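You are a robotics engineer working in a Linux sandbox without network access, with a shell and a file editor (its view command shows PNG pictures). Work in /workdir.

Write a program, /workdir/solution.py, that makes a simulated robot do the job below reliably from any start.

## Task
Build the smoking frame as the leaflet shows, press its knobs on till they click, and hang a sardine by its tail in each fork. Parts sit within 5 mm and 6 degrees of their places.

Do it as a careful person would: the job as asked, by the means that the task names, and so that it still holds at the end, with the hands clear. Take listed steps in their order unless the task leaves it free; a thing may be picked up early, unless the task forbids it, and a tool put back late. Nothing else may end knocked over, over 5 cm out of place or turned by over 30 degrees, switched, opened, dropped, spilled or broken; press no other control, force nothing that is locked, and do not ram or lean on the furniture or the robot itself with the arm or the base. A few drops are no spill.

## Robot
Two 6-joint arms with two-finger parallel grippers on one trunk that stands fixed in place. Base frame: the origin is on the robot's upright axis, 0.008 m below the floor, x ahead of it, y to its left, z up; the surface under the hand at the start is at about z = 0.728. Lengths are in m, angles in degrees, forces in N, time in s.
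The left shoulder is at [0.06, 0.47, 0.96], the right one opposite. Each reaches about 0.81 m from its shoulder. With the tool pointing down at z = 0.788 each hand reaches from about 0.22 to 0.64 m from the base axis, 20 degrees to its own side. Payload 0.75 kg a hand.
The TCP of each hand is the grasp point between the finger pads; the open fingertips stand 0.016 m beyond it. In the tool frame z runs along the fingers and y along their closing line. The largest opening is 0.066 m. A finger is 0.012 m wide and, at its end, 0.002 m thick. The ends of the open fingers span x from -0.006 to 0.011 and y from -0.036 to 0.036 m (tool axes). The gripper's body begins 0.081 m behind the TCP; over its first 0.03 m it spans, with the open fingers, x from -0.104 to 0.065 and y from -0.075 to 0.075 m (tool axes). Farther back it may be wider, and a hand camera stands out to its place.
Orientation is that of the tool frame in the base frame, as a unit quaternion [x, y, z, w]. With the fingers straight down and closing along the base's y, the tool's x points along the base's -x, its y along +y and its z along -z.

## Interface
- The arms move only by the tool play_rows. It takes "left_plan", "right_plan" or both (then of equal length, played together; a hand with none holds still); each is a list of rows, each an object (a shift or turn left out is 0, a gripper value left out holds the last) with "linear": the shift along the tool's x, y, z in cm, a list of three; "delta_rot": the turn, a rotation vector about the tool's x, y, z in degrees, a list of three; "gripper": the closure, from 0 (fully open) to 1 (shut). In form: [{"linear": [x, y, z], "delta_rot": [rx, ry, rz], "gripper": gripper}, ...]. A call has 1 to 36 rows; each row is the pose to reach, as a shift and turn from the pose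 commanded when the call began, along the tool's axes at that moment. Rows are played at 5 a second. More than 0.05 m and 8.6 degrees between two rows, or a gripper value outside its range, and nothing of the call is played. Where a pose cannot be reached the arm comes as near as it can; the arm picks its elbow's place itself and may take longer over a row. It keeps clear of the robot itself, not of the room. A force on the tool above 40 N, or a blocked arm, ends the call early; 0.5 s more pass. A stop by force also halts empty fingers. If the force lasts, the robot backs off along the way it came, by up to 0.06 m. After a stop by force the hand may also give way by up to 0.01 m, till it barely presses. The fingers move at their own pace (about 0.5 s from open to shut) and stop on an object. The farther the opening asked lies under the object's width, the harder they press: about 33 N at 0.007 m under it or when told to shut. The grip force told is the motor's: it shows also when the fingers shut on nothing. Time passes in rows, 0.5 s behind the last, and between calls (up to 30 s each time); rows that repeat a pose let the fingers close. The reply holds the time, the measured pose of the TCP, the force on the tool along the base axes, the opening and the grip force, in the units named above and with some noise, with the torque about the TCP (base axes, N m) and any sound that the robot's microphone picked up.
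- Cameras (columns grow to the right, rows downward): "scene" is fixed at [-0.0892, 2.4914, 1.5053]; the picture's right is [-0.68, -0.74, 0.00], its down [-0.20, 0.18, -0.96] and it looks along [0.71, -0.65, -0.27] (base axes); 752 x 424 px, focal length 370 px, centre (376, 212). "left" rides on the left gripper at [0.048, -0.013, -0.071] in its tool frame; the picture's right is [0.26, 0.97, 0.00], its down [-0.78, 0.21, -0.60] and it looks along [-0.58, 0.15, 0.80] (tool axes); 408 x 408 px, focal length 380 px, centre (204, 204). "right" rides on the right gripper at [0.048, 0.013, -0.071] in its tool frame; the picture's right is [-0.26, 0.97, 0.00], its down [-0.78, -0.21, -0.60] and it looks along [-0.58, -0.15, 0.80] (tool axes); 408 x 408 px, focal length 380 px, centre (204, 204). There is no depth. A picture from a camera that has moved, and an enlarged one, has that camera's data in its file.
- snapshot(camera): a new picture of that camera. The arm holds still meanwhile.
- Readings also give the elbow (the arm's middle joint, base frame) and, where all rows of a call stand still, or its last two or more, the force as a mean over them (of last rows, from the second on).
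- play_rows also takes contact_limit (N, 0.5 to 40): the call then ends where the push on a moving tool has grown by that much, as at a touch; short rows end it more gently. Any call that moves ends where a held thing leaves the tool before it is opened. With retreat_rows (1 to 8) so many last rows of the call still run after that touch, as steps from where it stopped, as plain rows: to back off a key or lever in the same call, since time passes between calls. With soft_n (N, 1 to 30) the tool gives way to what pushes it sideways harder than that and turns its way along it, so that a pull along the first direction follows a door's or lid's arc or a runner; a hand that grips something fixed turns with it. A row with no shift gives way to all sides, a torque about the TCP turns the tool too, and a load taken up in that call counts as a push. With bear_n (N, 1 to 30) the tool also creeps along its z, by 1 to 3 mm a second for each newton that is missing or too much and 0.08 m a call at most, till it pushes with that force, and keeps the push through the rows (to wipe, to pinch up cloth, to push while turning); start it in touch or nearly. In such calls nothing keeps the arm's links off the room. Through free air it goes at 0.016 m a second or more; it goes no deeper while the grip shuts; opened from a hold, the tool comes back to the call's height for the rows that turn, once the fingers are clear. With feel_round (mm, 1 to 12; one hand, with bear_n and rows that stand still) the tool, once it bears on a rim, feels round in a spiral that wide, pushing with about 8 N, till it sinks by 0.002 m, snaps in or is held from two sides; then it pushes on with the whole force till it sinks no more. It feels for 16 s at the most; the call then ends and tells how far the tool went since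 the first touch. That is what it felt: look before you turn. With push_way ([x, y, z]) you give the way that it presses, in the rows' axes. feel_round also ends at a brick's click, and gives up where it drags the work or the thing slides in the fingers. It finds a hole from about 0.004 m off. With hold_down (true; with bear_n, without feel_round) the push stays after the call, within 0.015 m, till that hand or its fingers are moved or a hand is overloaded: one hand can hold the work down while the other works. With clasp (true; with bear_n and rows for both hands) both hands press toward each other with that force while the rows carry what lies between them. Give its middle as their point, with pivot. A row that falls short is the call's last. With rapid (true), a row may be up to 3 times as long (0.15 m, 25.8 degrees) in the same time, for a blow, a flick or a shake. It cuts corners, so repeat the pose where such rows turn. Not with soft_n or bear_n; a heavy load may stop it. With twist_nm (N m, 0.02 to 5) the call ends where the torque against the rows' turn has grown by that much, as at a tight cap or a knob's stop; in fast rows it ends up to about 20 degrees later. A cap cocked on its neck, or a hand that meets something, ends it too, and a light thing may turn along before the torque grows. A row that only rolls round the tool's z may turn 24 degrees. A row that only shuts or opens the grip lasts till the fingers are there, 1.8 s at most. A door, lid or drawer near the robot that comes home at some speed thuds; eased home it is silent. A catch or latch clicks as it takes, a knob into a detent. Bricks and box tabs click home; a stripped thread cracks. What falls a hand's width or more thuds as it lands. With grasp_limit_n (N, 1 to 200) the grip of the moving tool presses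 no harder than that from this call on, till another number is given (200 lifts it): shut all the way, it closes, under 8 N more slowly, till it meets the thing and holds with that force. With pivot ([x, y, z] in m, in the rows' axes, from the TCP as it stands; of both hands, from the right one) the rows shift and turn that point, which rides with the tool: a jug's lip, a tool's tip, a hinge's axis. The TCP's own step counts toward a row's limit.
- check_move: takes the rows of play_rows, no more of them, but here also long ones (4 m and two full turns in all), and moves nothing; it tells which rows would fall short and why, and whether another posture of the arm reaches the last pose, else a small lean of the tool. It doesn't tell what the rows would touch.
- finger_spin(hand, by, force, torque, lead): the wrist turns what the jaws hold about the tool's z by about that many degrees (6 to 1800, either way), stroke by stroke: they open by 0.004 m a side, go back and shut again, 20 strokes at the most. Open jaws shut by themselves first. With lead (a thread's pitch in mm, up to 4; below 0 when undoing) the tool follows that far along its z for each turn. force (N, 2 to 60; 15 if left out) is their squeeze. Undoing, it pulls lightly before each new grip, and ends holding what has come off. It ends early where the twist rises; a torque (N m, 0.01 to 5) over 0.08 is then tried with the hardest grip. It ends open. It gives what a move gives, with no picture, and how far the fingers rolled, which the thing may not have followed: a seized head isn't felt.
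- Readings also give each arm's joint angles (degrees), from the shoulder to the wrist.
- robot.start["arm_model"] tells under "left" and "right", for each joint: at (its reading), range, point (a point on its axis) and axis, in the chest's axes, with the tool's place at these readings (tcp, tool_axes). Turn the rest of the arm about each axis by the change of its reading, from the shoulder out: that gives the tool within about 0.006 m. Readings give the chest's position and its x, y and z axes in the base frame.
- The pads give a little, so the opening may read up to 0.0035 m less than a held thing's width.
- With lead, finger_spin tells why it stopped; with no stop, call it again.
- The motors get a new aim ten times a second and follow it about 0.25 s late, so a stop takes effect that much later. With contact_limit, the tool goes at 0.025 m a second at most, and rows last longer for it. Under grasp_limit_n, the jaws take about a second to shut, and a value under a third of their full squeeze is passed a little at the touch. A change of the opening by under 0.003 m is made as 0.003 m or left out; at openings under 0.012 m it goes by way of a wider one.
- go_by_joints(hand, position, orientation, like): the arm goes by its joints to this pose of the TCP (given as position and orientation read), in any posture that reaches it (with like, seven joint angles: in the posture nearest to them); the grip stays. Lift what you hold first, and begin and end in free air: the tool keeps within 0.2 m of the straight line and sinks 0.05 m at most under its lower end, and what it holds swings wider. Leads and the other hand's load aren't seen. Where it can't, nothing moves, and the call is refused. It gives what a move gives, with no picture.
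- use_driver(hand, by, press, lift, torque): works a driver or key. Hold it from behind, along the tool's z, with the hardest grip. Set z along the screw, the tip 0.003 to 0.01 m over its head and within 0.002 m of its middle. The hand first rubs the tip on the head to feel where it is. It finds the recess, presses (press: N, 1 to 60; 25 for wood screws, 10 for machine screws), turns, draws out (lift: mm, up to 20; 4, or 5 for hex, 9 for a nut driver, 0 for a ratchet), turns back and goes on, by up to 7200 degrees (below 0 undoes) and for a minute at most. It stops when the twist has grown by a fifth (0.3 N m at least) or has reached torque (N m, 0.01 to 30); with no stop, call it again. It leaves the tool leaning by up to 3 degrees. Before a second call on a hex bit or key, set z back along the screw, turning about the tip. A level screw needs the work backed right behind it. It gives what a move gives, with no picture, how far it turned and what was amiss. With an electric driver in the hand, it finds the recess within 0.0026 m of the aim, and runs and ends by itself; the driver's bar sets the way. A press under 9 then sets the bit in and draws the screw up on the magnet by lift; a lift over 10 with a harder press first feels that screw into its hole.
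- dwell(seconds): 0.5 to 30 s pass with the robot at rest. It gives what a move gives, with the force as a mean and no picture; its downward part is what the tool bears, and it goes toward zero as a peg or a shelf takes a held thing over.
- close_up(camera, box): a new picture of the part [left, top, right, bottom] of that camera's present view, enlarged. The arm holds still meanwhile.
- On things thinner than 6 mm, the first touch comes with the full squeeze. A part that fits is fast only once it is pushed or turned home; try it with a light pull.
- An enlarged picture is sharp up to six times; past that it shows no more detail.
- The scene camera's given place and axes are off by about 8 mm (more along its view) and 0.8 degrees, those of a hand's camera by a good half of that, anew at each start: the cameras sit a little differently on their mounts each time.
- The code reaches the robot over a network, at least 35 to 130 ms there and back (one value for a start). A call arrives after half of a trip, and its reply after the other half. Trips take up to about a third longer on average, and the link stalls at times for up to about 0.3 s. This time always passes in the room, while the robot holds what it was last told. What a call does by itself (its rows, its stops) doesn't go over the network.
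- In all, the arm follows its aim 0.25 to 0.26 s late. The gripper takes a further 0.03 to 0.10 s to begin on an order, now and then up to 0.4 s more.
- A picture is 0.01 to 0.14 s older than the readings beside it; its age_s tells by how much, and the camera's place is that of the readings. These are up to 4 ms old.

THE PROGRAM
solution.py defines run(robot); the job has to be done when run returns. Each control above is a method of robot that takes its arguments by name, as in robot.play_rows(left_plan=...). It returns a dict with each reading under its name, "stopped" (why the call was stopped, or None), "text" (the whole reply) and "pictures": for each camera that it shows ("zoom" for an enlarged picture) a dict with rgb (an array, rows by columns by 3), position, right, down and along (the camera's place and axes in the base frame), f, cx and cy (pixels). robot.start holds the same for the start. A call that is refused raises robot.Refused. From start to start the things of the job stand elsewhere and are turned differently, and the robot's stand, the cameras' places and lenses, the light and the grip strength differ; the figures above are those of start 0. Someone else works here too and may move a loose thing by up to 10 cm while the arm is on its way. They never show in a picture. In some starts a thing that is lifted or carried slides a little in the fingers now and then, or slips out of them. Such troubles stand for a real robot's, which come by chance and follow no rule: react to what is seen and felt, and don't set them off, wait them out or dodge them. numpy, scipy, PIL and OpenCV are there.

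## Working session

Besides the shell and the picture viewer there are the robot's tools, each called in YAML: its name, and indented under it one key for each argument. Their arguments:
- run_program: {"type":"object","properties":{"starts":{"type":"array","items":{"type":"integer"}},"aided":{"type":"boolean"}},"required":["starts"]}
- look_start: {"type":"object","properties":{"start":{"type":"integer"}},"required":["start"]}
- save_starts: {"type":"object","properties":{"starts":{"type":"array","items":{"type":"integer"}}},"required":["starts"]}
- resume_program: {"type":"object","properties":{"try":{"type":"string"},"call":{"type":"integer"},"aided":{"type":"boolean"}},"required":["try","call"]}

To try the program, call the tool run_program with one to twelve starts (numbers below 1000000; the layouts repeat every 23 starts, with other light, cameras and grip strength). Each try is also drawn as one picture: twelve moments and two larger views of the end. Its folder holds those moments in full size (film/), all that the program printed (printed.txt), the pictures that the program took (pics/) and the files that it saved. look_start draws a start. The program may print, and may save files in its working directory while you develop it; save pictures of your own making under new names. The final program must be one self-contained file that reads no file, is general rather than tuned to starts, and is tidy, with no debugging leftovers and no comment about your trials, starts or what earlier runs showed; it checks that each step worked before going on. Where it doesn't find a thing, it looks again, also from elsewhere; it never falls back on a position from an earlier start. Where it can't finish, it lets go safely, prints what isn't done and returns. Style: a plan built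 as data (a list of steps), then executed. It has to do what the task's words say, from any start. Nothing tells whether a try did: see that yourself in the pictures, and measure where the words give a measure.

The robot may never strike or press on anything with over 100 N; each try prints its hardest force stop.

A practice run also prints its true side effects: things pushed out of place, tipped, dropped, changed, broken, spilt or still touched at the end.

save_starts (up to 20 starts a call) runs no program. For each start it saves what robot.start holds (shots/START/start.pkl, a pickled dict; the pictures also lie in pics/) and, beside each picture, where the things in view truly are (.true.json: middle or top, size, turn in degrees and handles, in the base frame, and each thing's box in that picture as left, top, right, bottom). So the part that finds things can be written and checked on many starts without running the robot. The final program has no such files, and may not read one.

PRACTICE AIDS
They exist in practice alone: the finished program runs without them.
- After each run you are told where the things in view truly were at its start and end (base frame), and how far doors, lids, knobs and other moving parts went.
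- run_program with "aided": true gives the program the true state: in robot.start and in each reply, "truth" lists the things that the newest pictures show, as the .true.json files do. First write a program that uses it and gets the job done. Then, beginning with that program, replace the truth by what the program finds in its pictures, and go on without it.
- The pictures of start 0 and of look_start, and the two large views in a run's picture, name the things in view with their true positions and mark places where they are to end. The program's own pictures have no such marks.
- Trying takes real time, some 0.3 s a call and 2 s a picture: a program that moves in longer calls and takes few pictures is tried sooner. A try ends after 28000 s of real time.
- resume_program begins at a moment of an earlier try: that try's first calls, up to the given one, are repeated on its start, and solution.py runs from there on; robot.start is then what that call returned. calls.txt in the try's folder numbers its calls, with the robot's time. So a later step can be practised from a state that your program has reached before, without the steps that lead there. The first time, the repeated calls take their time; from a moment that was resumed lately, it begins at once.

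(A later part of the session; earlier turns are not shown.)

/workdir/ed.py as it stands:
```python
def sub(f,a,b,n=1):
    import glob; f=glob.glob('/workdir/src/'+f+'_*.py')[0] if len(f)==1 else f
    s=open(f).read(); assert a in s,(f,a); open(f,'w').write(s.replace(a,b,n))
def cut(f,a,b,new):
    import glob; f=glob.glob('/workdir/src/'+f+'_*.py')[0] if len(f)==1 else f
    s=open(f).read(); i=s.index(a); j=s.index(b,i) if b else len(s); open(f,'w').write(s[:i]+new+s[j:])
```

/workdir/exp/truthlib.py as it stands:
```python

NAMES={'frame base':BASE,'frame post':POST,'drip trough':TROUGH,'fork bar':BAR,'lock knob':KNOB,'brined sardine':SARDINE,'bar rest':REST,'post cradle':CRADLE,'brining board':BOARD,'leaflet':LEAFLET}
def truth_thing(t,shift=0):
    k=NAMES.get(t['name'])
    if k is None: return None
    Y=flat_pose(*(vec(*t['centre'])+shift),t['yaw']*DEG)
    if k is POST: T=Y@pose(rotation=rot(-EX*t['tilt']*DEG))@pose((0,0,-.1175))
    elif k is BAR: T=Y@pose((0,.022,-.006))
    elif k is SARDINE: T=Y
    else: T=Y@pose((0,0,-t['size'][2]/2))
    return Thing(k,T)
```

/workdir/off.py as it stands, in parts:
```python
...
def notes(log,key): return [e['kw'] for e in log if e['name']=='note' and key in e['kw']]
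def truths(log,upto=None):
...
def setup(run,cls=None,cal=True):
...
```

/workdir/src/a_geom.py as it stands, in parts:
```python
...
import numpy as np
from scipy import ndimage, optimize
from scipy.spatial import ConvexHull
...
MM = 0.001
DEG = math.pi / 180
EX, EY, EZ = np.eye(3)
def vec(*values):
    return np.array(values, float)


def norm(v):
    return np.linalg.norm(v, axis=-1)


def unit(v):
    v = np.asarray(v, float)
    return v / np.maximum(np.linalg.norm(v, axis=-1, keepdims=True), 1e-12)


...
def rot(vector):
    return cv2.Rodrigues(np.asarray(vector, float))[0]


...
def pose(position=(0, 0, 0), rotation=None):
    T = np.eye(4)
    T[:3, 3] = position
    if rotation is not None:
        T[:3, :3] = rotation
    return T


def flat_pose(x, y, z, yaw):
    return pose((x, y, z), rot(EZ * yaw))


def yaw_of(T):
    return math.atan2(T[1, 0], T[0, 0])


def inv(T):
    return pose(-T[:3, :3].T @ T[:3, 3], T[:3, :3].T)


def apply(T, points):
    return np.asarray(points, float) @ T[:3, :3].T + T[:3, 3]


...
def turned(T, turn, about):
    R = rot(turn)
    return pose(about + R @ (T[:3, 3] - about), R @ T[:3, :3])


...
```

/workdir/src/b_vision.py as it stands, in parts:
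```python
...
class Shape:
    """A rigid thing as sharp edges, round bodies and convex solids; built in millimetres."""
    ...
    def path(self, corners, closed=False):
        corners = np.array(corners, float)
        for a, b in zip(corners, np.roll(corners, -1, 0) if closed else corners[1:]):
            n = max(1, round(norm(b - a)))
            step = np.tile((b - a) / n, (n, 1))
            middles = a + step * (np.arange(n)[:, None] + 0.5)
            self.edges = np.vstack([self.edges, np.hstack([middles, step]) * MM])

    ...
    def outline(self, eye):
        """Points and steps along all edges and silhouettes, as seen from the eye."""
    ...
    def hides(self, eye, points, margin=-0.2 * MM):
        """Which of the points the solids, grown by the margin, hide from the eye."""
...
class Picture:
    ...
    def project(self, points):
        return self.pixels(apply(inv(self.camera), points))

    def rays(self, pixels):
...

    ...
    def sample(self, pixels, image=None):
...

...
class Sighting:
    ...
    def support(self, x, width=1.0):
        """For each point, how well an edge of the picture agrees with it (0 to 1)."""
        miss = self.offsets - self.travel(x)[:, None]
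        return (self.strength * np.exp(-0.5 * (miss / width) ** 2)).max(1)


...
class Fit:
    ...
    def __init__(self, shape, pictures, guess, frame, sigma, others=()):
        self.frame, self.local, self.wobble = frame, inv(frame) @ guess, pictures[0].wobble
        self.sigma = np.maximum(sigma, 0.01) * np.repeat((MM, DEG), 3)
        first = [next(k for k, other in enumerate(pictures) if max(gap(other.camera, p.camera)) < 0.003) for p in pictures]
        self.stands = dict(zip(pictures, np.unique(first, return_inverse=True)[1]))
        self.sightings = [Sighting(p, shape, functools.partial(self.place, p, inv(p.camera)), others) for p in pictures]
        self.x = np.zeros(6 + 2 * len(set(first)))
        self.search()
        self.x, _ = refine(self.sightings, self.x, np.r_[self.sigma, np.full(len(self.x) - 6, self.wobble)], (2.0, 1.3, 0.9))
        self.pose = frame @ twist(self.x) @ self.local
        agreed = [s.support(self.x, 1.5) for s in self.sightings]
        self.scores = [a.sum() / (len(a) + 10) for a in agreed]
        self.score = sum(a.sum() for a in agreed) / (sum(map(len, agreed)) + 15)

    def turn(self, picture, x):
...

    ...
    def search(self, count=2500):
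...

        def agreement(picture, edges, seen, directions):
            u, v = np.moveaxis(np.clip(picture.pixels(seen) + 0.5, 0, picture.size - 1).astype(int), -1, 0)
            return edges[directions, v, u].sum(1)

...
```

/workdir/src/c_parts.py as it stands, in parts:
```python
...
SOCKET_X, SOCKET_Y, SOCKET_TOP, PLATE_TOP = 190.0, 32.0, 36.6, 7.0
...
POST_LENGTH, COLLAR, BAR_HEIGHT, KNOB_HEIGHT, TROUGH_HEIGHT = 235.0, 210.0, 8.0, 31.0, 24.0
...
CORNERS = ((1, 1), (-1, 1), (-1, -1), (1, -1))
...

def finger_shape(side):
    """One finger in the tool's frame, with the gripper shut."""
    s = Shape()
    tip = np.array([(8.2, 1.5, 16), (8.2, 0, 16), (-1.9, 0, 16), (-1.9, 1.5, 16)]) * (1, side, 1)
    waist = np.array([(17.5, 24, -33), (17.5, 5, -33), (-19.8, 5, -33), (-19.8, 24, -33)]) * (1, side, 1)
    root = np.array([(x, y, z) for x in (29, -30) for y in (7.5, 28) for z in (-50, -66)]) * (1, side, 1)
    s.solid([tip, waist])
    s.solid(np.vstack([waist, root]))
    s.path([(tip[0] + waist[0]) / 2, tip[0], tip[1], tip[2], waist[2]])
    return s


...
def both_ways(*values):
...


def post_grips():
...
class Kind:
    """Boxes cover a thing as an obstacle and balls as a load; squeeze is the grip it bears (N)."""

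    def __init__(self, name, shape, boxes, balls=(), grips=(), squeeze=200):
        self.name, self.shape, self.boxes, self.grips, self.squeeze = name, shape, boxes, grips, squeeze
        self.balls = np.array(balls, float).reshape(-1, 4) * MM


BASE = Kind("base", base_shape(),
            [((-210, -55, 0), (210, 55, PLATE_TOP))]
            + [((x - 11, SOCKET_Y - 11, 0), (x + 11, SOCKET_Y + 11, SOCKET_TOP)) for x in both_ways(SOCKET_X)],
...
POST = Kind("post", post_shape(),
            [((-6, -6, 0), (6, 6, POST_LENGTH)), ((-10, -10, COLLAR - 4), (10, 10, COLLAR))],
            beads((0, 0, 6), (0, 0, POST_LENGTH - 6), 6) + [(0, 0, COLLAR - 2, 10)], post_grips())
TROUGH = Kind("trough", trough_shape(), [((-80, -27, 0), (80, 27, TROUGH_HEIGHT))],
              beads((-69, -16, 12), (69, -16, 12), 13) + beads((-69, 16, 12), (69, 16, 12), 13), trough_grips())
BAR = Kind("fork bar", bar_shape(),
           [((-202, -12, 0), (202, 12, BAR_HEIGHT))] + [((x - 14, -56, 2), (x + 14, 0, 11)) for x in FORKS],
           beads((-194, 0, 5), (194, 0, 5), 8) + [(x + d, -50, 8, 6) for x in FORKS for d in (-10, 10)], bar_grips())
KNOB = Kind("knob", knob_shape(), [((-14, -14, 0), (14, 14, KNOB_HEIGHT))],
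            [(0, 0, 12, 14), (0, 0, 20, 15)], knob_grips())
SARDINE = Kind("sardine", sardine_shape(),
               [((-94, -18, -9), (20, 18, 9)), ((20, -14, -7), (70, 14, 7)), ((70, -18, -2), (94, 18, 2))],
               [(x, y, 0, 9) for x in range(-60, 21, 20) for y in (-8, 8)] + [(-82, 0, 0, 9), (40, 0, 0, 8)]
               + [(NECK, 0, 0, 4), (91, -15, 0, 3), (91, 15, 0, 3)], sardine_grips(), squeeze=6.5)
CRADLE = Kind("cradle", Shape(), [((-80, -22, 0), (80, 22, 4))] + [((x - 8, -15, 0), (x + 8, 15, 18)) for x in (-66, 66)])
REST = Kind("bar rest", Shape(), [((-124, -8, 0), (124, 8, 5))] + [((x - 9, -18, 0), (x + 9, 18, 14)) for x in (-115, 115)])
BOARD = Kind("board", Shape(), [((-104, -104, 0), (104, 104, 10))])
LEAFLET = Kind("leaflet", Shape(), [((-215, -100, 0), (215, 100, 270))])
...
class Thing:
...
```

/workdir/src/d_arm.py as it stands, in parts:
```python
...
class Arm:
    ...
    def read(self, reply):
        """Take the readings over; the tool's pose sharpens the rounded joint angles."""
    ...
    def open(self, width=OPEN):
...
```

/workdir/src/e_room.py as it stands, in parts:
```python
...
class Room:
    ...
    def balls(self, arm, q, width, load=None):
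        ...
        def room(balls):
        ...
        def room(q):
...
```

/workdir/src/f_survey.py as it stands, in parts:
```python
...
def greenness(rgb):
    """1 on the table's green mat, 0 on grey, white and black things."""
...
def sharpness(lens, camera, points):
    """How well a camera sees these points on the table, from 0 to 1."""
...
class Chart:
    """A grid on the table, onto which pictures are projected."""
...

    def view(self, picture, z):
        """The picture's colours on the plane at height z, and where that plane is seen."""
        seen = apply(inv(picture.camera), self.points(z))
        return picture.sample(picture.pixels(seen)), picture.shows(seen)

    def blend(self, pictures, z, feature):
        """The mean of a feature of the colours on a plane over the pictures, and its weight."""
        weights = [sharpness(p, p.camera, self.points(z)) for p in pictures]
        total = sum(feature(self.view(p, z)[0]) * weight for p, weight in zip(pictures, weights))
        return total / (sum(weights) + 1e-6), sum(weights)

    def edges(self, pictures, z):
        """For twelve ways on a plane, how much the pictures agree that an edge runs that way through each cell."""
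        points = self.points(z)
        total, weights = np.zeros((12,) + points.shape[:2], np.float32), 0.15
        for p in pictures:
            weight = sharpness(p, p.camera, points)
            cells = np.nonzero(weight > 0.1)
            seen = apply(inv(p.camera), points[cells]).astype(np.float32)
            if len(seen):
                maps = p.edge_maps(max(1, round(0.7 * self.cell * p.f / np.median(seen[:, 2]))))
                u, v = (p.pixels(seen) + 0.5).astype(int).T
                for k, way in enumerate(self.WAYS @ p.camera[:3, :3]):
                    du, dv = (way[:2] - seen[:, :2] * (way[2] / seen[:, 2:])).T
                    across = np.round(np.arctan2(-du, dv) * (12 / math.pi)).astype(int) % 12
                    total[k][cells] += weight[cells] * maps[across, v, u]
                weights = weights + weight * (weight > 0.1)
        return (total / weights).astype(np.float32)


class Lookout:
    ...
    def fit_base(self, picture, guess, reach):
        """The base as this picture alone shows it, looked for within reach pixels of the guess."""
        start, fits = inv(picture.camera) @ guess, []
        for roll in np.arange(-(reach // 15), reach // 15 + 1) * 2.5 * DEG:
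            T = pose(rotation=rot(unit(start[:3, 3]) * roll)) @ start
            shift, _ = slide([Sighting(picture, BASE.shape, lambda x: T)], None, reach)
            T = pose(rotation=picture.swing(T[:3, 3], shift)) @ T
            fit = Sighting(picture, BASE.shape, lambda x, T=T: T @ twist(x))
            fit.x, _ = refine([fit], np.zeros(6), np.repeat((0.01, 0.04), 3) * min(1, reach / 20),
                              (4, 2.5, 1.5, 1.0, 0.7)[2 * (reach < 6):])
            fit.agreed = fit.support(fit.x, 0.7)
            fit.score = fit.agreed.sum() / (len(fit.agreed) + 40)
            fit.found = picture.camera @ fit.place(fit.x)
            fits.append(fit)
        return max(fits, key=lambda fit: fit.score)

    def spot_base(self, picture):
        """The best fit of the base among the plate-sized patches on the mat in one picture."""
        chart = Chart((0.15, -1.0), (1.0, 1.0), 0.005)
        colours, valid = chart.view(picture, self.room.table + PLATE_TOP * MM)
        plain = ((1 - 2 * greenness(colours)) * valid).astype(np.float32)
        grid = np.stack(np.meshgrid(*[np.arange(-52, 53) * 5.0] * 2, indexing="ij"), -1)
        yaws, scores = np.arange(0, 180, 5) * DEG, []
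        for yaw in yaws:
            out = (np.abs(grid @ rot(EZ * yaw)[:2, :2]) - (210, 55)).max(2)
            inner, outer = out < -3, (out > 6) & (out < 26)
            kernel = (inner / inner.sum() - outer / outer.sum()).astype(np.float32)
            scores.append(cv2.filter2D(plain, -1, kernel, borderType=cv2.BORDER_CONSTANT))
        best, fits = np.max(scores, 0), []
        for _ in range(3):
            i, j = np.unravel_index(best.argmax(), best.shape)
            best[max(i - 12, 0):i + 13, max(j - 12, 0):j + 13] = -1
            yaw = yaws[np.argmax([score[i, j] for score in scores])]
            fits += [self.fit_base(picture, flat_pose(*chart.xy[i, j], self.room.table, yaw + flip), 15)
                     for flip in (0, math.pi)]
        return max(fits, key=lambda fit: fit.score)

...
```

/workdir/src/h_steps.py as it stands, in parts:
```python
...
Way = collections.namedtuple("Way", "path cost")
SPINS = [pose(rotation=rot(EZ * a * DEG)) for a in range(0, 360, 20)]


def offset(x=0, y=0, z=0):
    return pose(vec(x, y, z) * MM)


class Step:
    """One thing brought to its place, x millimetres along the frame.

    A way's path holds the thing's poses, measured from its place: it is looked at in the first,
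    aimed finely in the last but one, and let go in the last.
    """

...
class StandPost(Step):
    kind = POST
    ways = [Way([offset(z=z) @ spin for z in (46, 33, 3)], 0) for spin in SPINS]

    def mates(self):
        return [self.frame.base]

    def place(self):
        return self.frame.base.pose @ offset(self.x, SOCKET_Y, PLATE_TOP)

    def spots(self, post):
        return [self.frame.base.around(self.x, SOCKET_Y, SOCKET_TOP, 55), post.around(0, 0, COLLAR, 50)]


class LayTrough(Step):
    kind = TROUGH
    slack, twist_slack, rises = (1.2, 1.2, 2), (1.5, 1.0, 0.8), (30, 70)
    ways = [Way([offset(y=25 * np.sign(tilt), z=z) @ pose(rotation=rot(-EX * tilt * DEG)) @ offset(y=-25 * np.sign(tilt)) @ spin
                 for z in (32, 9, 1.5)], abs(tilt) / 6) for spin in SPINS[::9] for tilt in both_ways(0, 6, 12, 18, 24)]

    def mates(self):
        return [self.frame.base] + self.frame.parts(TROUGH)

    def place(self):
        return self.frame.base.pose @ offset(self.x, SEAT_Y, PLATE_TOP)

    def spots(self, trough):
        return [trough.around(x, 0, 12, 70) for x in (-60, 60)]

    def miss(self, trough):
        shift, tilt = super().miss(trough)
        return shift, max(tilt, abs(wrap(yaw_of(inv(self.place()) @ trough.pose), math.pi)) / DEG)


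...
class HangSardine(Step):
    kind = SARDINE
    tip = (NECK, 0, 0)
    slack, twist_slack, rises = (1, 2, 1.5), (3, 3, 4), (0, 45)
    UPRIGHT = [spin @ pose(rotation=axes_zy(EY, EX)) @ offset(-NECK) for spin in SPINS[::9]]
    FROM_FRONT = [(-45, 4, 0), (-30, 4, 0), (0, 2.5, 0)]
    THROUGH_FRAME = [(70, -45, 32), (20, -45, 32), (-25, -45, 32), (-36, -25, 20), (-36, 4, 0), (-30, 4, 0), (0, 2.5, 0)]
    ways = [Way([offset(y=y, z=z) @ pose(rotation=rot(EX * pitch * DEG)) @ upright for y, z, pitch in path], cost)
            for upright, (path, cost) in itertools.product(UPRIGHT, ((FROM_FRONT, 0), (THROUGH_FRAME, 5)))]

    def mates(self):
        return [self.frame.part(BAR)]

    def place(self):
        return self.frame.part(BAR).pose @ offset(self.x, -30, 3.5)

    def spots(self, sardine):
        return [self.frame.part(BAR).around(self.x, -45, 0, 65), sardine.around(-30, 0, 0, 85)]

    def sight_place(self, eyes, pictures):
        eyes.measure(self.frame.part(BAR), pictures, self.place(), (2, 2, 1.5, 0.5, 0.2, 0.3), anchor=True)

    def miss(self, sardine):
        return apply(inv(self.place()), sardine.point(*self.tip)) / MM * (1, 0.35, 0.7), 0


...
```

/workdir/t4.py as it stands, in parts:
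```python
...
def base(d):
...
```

View /workdir/my/a.png

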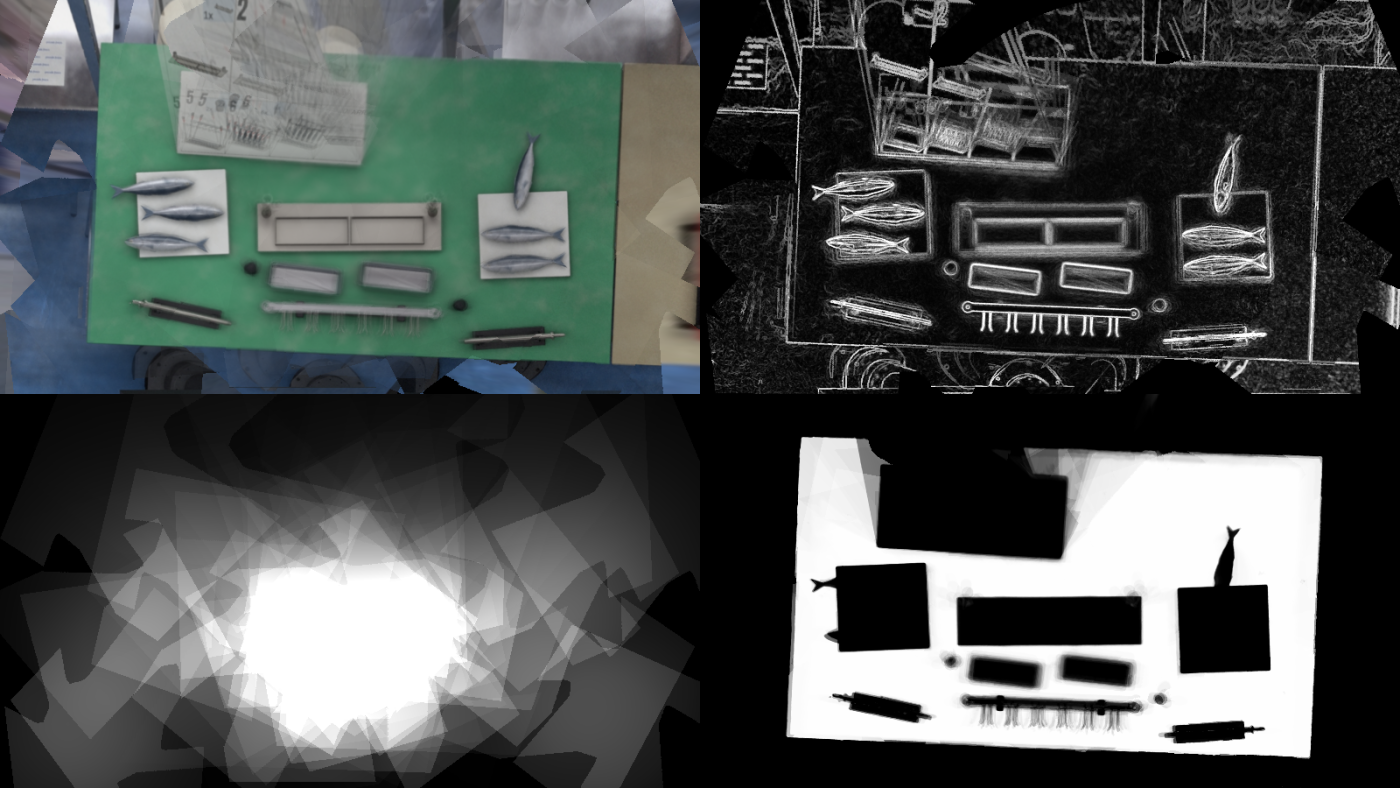

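```bash
cd /workdir && python3 - <<'EOF'
from ed import *
# Fit: weakest direction
sub('b','''        self.score = sum(a.sum() for a in agreed) / (sum(map(len, agreed)) + 15)
''','''        self.score = self.weakest(np.concatenate(agreed))

    def weakest(self, agreed):
        """The share of agreeing points among those that fix the shape along its worst direction."""
        across = np.vstack([unit(np.cross(s.picture.rays(s.at), s.picture.rays(s.at + s.along))) for s in self.sightings])
        shares = linalg.eigvalsh(across.T * agreed @ across + 2.4 * np.eye(3), across.T @ across + 3 * np.eye(3))
        return min(shares[0], agreed.sum() / (len(agreed) + 15))
''')
sub('a','from scipy import ndimage, optimize','from scipy import linalg, ndimage, optimize')
sub('b','''        def agreement(picture''','''        if not views:
            return

        def agreement(picture''')
sub('b','''        return (self.strength * np.exp(-0.5 * (miss / width) ** 2)).max(1)''','''        return (self.strength * np.exp(-0.5 * (miss / width) ** 2)).max(1)''')
sub('h','''def offset(x=0, y=0, z=0):
    return pose(vec(x, y, z) * MM)


''','')
sub('a','def yaw_of','''def offset(x=0, y=0, z=0):
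    """A shift given in millimetres."""
    return pose(vec(x, y, z) * MM)


def spin(axis, degrees):
    return pose(rotation=rot(axis * degrees * DEG))


def yaw_of''')
sub('h','SPINS = [pose(rotation=rot(EZ * a * DEG)) for','SPINS = [spin(EZ, a) for')
s=open('src/h_steps.py').read()
import re
s=s.replace('@ spin for','@ turn for').replace('for spin in','for turn in').replace('[spin @ pose','[turn @ pose').replace('@ spin\n','@ turn\n').replace('pose(rotation=rot(-EX * tilt * DEG))','spin(EX, -tilt)').replace('pose(rotation=rot(EX * pitch * DEG))','spin(EX, pitch)')
open('src/h_steps.py','w').write(s)
sub('c','def finger_shape','''def slab_shape(half_x, half_y, height):
    s = Shape()
    s.path([(x * half_x, y * half_y, height) for x, y in CORNERS], closed=True)
    return s


def finger_shape''')
sub('c','''squeeze is the grip it bears (N)."""

    def __init__(self, name, shape, boxes, balls=(), grips=(), squeeze=200):
        self.name, self.shape, self.boxes, self.grips, self.squeeze = name, shape, boxes, grips, squeeze
''','''squeeze is the grip it bears (N).

    Rests are the poses in which it lies on a flat top.
    """

    def __init__(self, name, shape, boxes, balls=(), grips=(), squeeze=200, rests=(np.eye(4),)):
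        self.name, self.shape, self.boxes, self.grips, self.squeeze = name, shape, boxes, grips, squeeze
        self.rests = rests
''')
sub('c','post_grips())\nTROUGH','post_grips(),\n            rests=[offset(-POST_LENGTH / 2, 0, 8) @ spin(EY, 90)])\nTROUGH')
sub('c','squeeze=6.5)','squeeze=6.5,\n               rests=[offset(z=9.4)])')
sub('c','BOARD = Kind("board", Shape(), [((-104, -104, 0), (104, 104, 10))])','BOARD = Kind("board", slab_shape(102.5, 97.5, 10), [((-103, -98, 0), (103, 98, 10))],\n             [(x, y, 5, 5) for x in both_ways(0, 45, 90) for y in both_ways(0, 43, 86)])')
cut('f','    def blend(','    def edges','''    def plain(self, pictures, z):
        """On a plane, 1 where something covers the mat, -1 where the mat shows and 0 where unseen."""
        weights = [sharpness(p, p.camera, self.points(z)) for p in pictures]
        total = sum((1 - 2 * greenness(p.sample(p.project(self.points(z))))) * w for p, w in zip(pictures, weights))
        return (total / (sum(weights) + 1e-3)).astype(np.float32)

    def patches(self, plain, half_size, count):
        """The places and turns of the likeliest rectangles of this size that have mat round them."""
        reach = math.ceil((norm(half_size) + 0.03) / self.cell)
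        grid = np.stack(np.meshgrid(*[np.arange(-reach, reach + 1) * self.cell] * 2, indexing="ij"), -1)
        yaws, scores = np.arange(0, 180, 4) * DEG, []
        for yaw in yaws:
            out = (np.abs(grid @ rot(EZ * yaw)[:2, :2]) - half_size).max(2) / MM
            inner, outer = out < -3, (out > 6) & (out < 26)
            kernel = (inner / inner.sum() - outer / outer.sum()).astype(np.float32)
            scores.append(cv2.filter2D(plain, -1, kernel, borderType=cv2.BORDER_CONSTANT))
        return [(x, y, yaw) for _, x, y, yaw in self.peaks(np.max(scores, 0), yaws[np.argmax(scores, 0)], 0.06, count)]

    def peaks(self, scores, yaws, apart, count):
        """The highest scores, each with its place and its turn."""
        tops = np.argwhere(scores >= ndimage.maximum_filter(scores, 2 * round(apart / self.cell) + 1))
        tops = tops[np.argsort(-scores[tuple(tops.T)])[:count]]
        return [(scores[i, j], *self.xy[i, j], yaws[i, j]) for i, j in tops]

    def matches(self, pictures, kind, rest, count):
        """The likeliest poses, each with its score, of a thing that lies in this pose, shifted and turned."""
        eye = apply(inv(rest), 9 * EZ)
        points, steps = kind.shape.outline(eye)
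        length = norm((steps @ rest[:3, :3].T)[:, :2]) * ~kind.shape.hides(eye, points)
        keep = np.searchsorted(np.cumsum(length), (np.arange(90) + 0.5) / 90 * length.sum())
        points, steps = apply(rest, points[keep]), steps[keep] @ rest[:3, :3].T
        inside = np.resize(apply(rest, kind.balls[:, :3]), (25, 3))
        z, radius = np.percentile(points[:, 2], 70), norm(points[:, :2]).max()
        edges, pad = self.edges(pictures, z), math.ceil(radius / self.cell) + 1
        layers = np.pad([*(edges - 0.6 * edges.mean(0)), 0.5 * self.plain(pictures, z)], ((0, 0), (pad, pad), (pad, pad)))
        rows, columns = self.xy.shape[:2]
        best, yaws = np.full((2, rows, columns), -1e9, np.float32)
        for yaw in np.arange(0, 2 * math.pi, 1.3 * self.cell / radius):
            ways = np.round((np.arctan2(steps[:, 1], steps[:, 0]) + yaw) * 12 / math.pi).astype(int) % 12
            cells = np.round(np.vstack([points, inside]) @ rot(-EZ * yaw) / self.cell).astype(int) + pad
            total = np.zeros_like(best)
            for (i, j, _), k in itertools.zip_longest(cells, ways, fillvalue=12):
                total += layers[k, i:i + rows, j:j + columns]
            yaws[total > best] = yaw
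            best = np.maximum(best, total)
        return [(score / len(points), flat_pose(x, y, 0, yaw) @ rest) for score, x, y, yaw in self.peaks(best, yaws, 0.012, count)]

''')
cut('f','    def view(self, picture, z)','    def plain','')
cut('f','        colours, valid = chart.view','        return max(fits, key=lambda fit: fit.score)\n\n    @static','''        plain = chart.plain([picture], self.room.table + PLATE_TOP * MM)
        fits = [self.fit_base(picture, flat_pose(x, y, self.room.table, yaw + flip), 15)
                for x, y, yaw in chart.patches(plain, vec(0.21, 0.055), 3) for flip in (0, math.pi)]
''')
EOF
cat > exp/t38.py <<'EOF'
import sys; sys.path.insert(0,'/workdir')
from off import *
exec(open('exp/truthlib.py').read())
L,log,P=setup(sys.argv[1],Eyes);base=notes(log,'base')[0]['base'];n=max(notes(log,'sweep')[0]['sweep']);P=[p for p in P if 0<p.n<=n];zt=L.room.table
T=truths(log,n);sh=base[:3,3]-truth_thing(next(t for t in T if t['name']=='frame base')).pose[:3,3];T=[t for t in(truth_thing(t,sh) for t in T) if t]
P=[p for p in P if p.n in notes(log,'sweep')[0]['sweep']]
C=Chart((0.2,base[1,3]-.65),(.92,base[1,3]+.65),0.003)
for k,lifts,c in((BOARD,[0],2),(BAR,[14],1),(TROUGH,[0],2),(POST,[10],2),(SARDINE,[10,2],6),(KNOB,[0],2)):
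  for l in lifts:
    t0=time.time();M=C.matches(P,k,pose((0,0,zt+l*MM))@k.rests[0],c+4)
    def err(X): 
        t=min([t for t in T if t.kind is k],key=lambda t:norm(t.middle-Thing(k,X).middle));a=2 if k is POST else 0
        return f"{norm(t.middle-Thing(k,X).middle)/MM:.0f}mm/{math.acos(np.clip(t.pose[:3,a]@X[:3,a],-1,1))/DEG:.0f}"
    print(k.name,l,f'{time.time()-t0:.1f}s',[f'{s:.2f} {err(X)}' for s,X in M])
EOF
python3 exp/t38.py 017 & python3 exp/t38.py 021_start2 > my/o.txt; wait; cat my/o.txt
```

```text
board 0 3.5s ['0.74 1mm/0', '0.70 1mm/180', '0.48 26mm/180', '0.48 247mm/175', '0.47 36mm/178', '0.45 301mm/7']
fork bar 14 1.6s ['0.66 1mm/0', '0.56 59mm/0', '0.50 58mm/0', '0.49 116mm/0', '0.43 167mm/178']
trough 0 1.1s ['0.79 1mm/1', '0.74 1mm/1', '0.62 109mm/7', '0.60 282mm/172', '0.60 320mm/179', '0.59 326mm/6']
post 10 1.3s ['0.58 372mm/168', '0.58 2mm/0', '0.58 399mm/168', '0.57 336mm/168', '0.57 3mm/0', '0.56 226mm/168']
sardine 10 1.1s ['0.72 2mm/1', '0.71 3mm/2', '0.71 1mm/0', '0.70 2mm/0', '0.69 3mm/1', '0.65 11mm/2', '0.56 47mm/178', '0.56 34mm/179', '0.53 167mm/6', '0.52 180mm/175']
sardine 2 1.1s ['0.72 8mm/2', '0.70 7mm/1', '0.69 7mm/0', '0.68 8mm/3', '0.68 7mm/0', '0.67 4mm/1', '0.57 40mm/180', '0.55 40mm/179', '0.52 173mm/6', '0.52 27mm/175']
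knob 0 0.8s ['0.67 1mm/138', '0.58 2mm/118', '0.48 292mm/106', '0.47 134mm/142', '0.47 224mm/74', '0.46 287mm/30']
board 0 3.6s ['0.73 2mm/180', '0.68 1mm/0', '0.50 246mm/175', '0.49 46mm/1', '0.46 261mm/9', '0.40 359mm/179']
fork bar 14 1.7s ['0.71 2mm/0', '0.60 56mm/0', '0.51 59mm/0', '0.50 113mm/1', '0.42 248mm/9']
trough 0 1.1s ['0.80 1mm/180', '0.77 2mm/179', '0.60 320mm/177', '0.59 296mm/177', '0.59 275mm/7', '0.56 336mm/174']
post 10 1.3s ['0.60 404mm/13', '0.59 419mm/13', '0.59 436mm/13', '0.59 448mm/161', '0.59 392mm/13', '0.59 425mm/161']
sardine 10 1.3s ['0.72 2mm/1', '0.70 2mm/2', '0.69 3mm/1', '0.68 4mm/0', '0.67 6mm/0', '0.57 37mm/179', '0.57 11mm/1', '0.52 29mm/177', '0.50 106mm/2', '0.50 122mm/179']
sardine 2 1.2s ['0.71 8mm/0', '0.70 7mm/1', '0.66 8mm/0', '0.65 8mm/1', '0.65 7mm/0', '0.59 7mm/1', '0.55 43mm/179', '0.53 32mm/177', '0.52 37mm/178', '0.51 41mm/7']
knob 0 0.9s ['0.63 0mm/82', '0.61 1mm/166', '0.46 164mm/146', '0.45 405mm/26', '0.45 102mm/178', '0.45 341mm/26']
```

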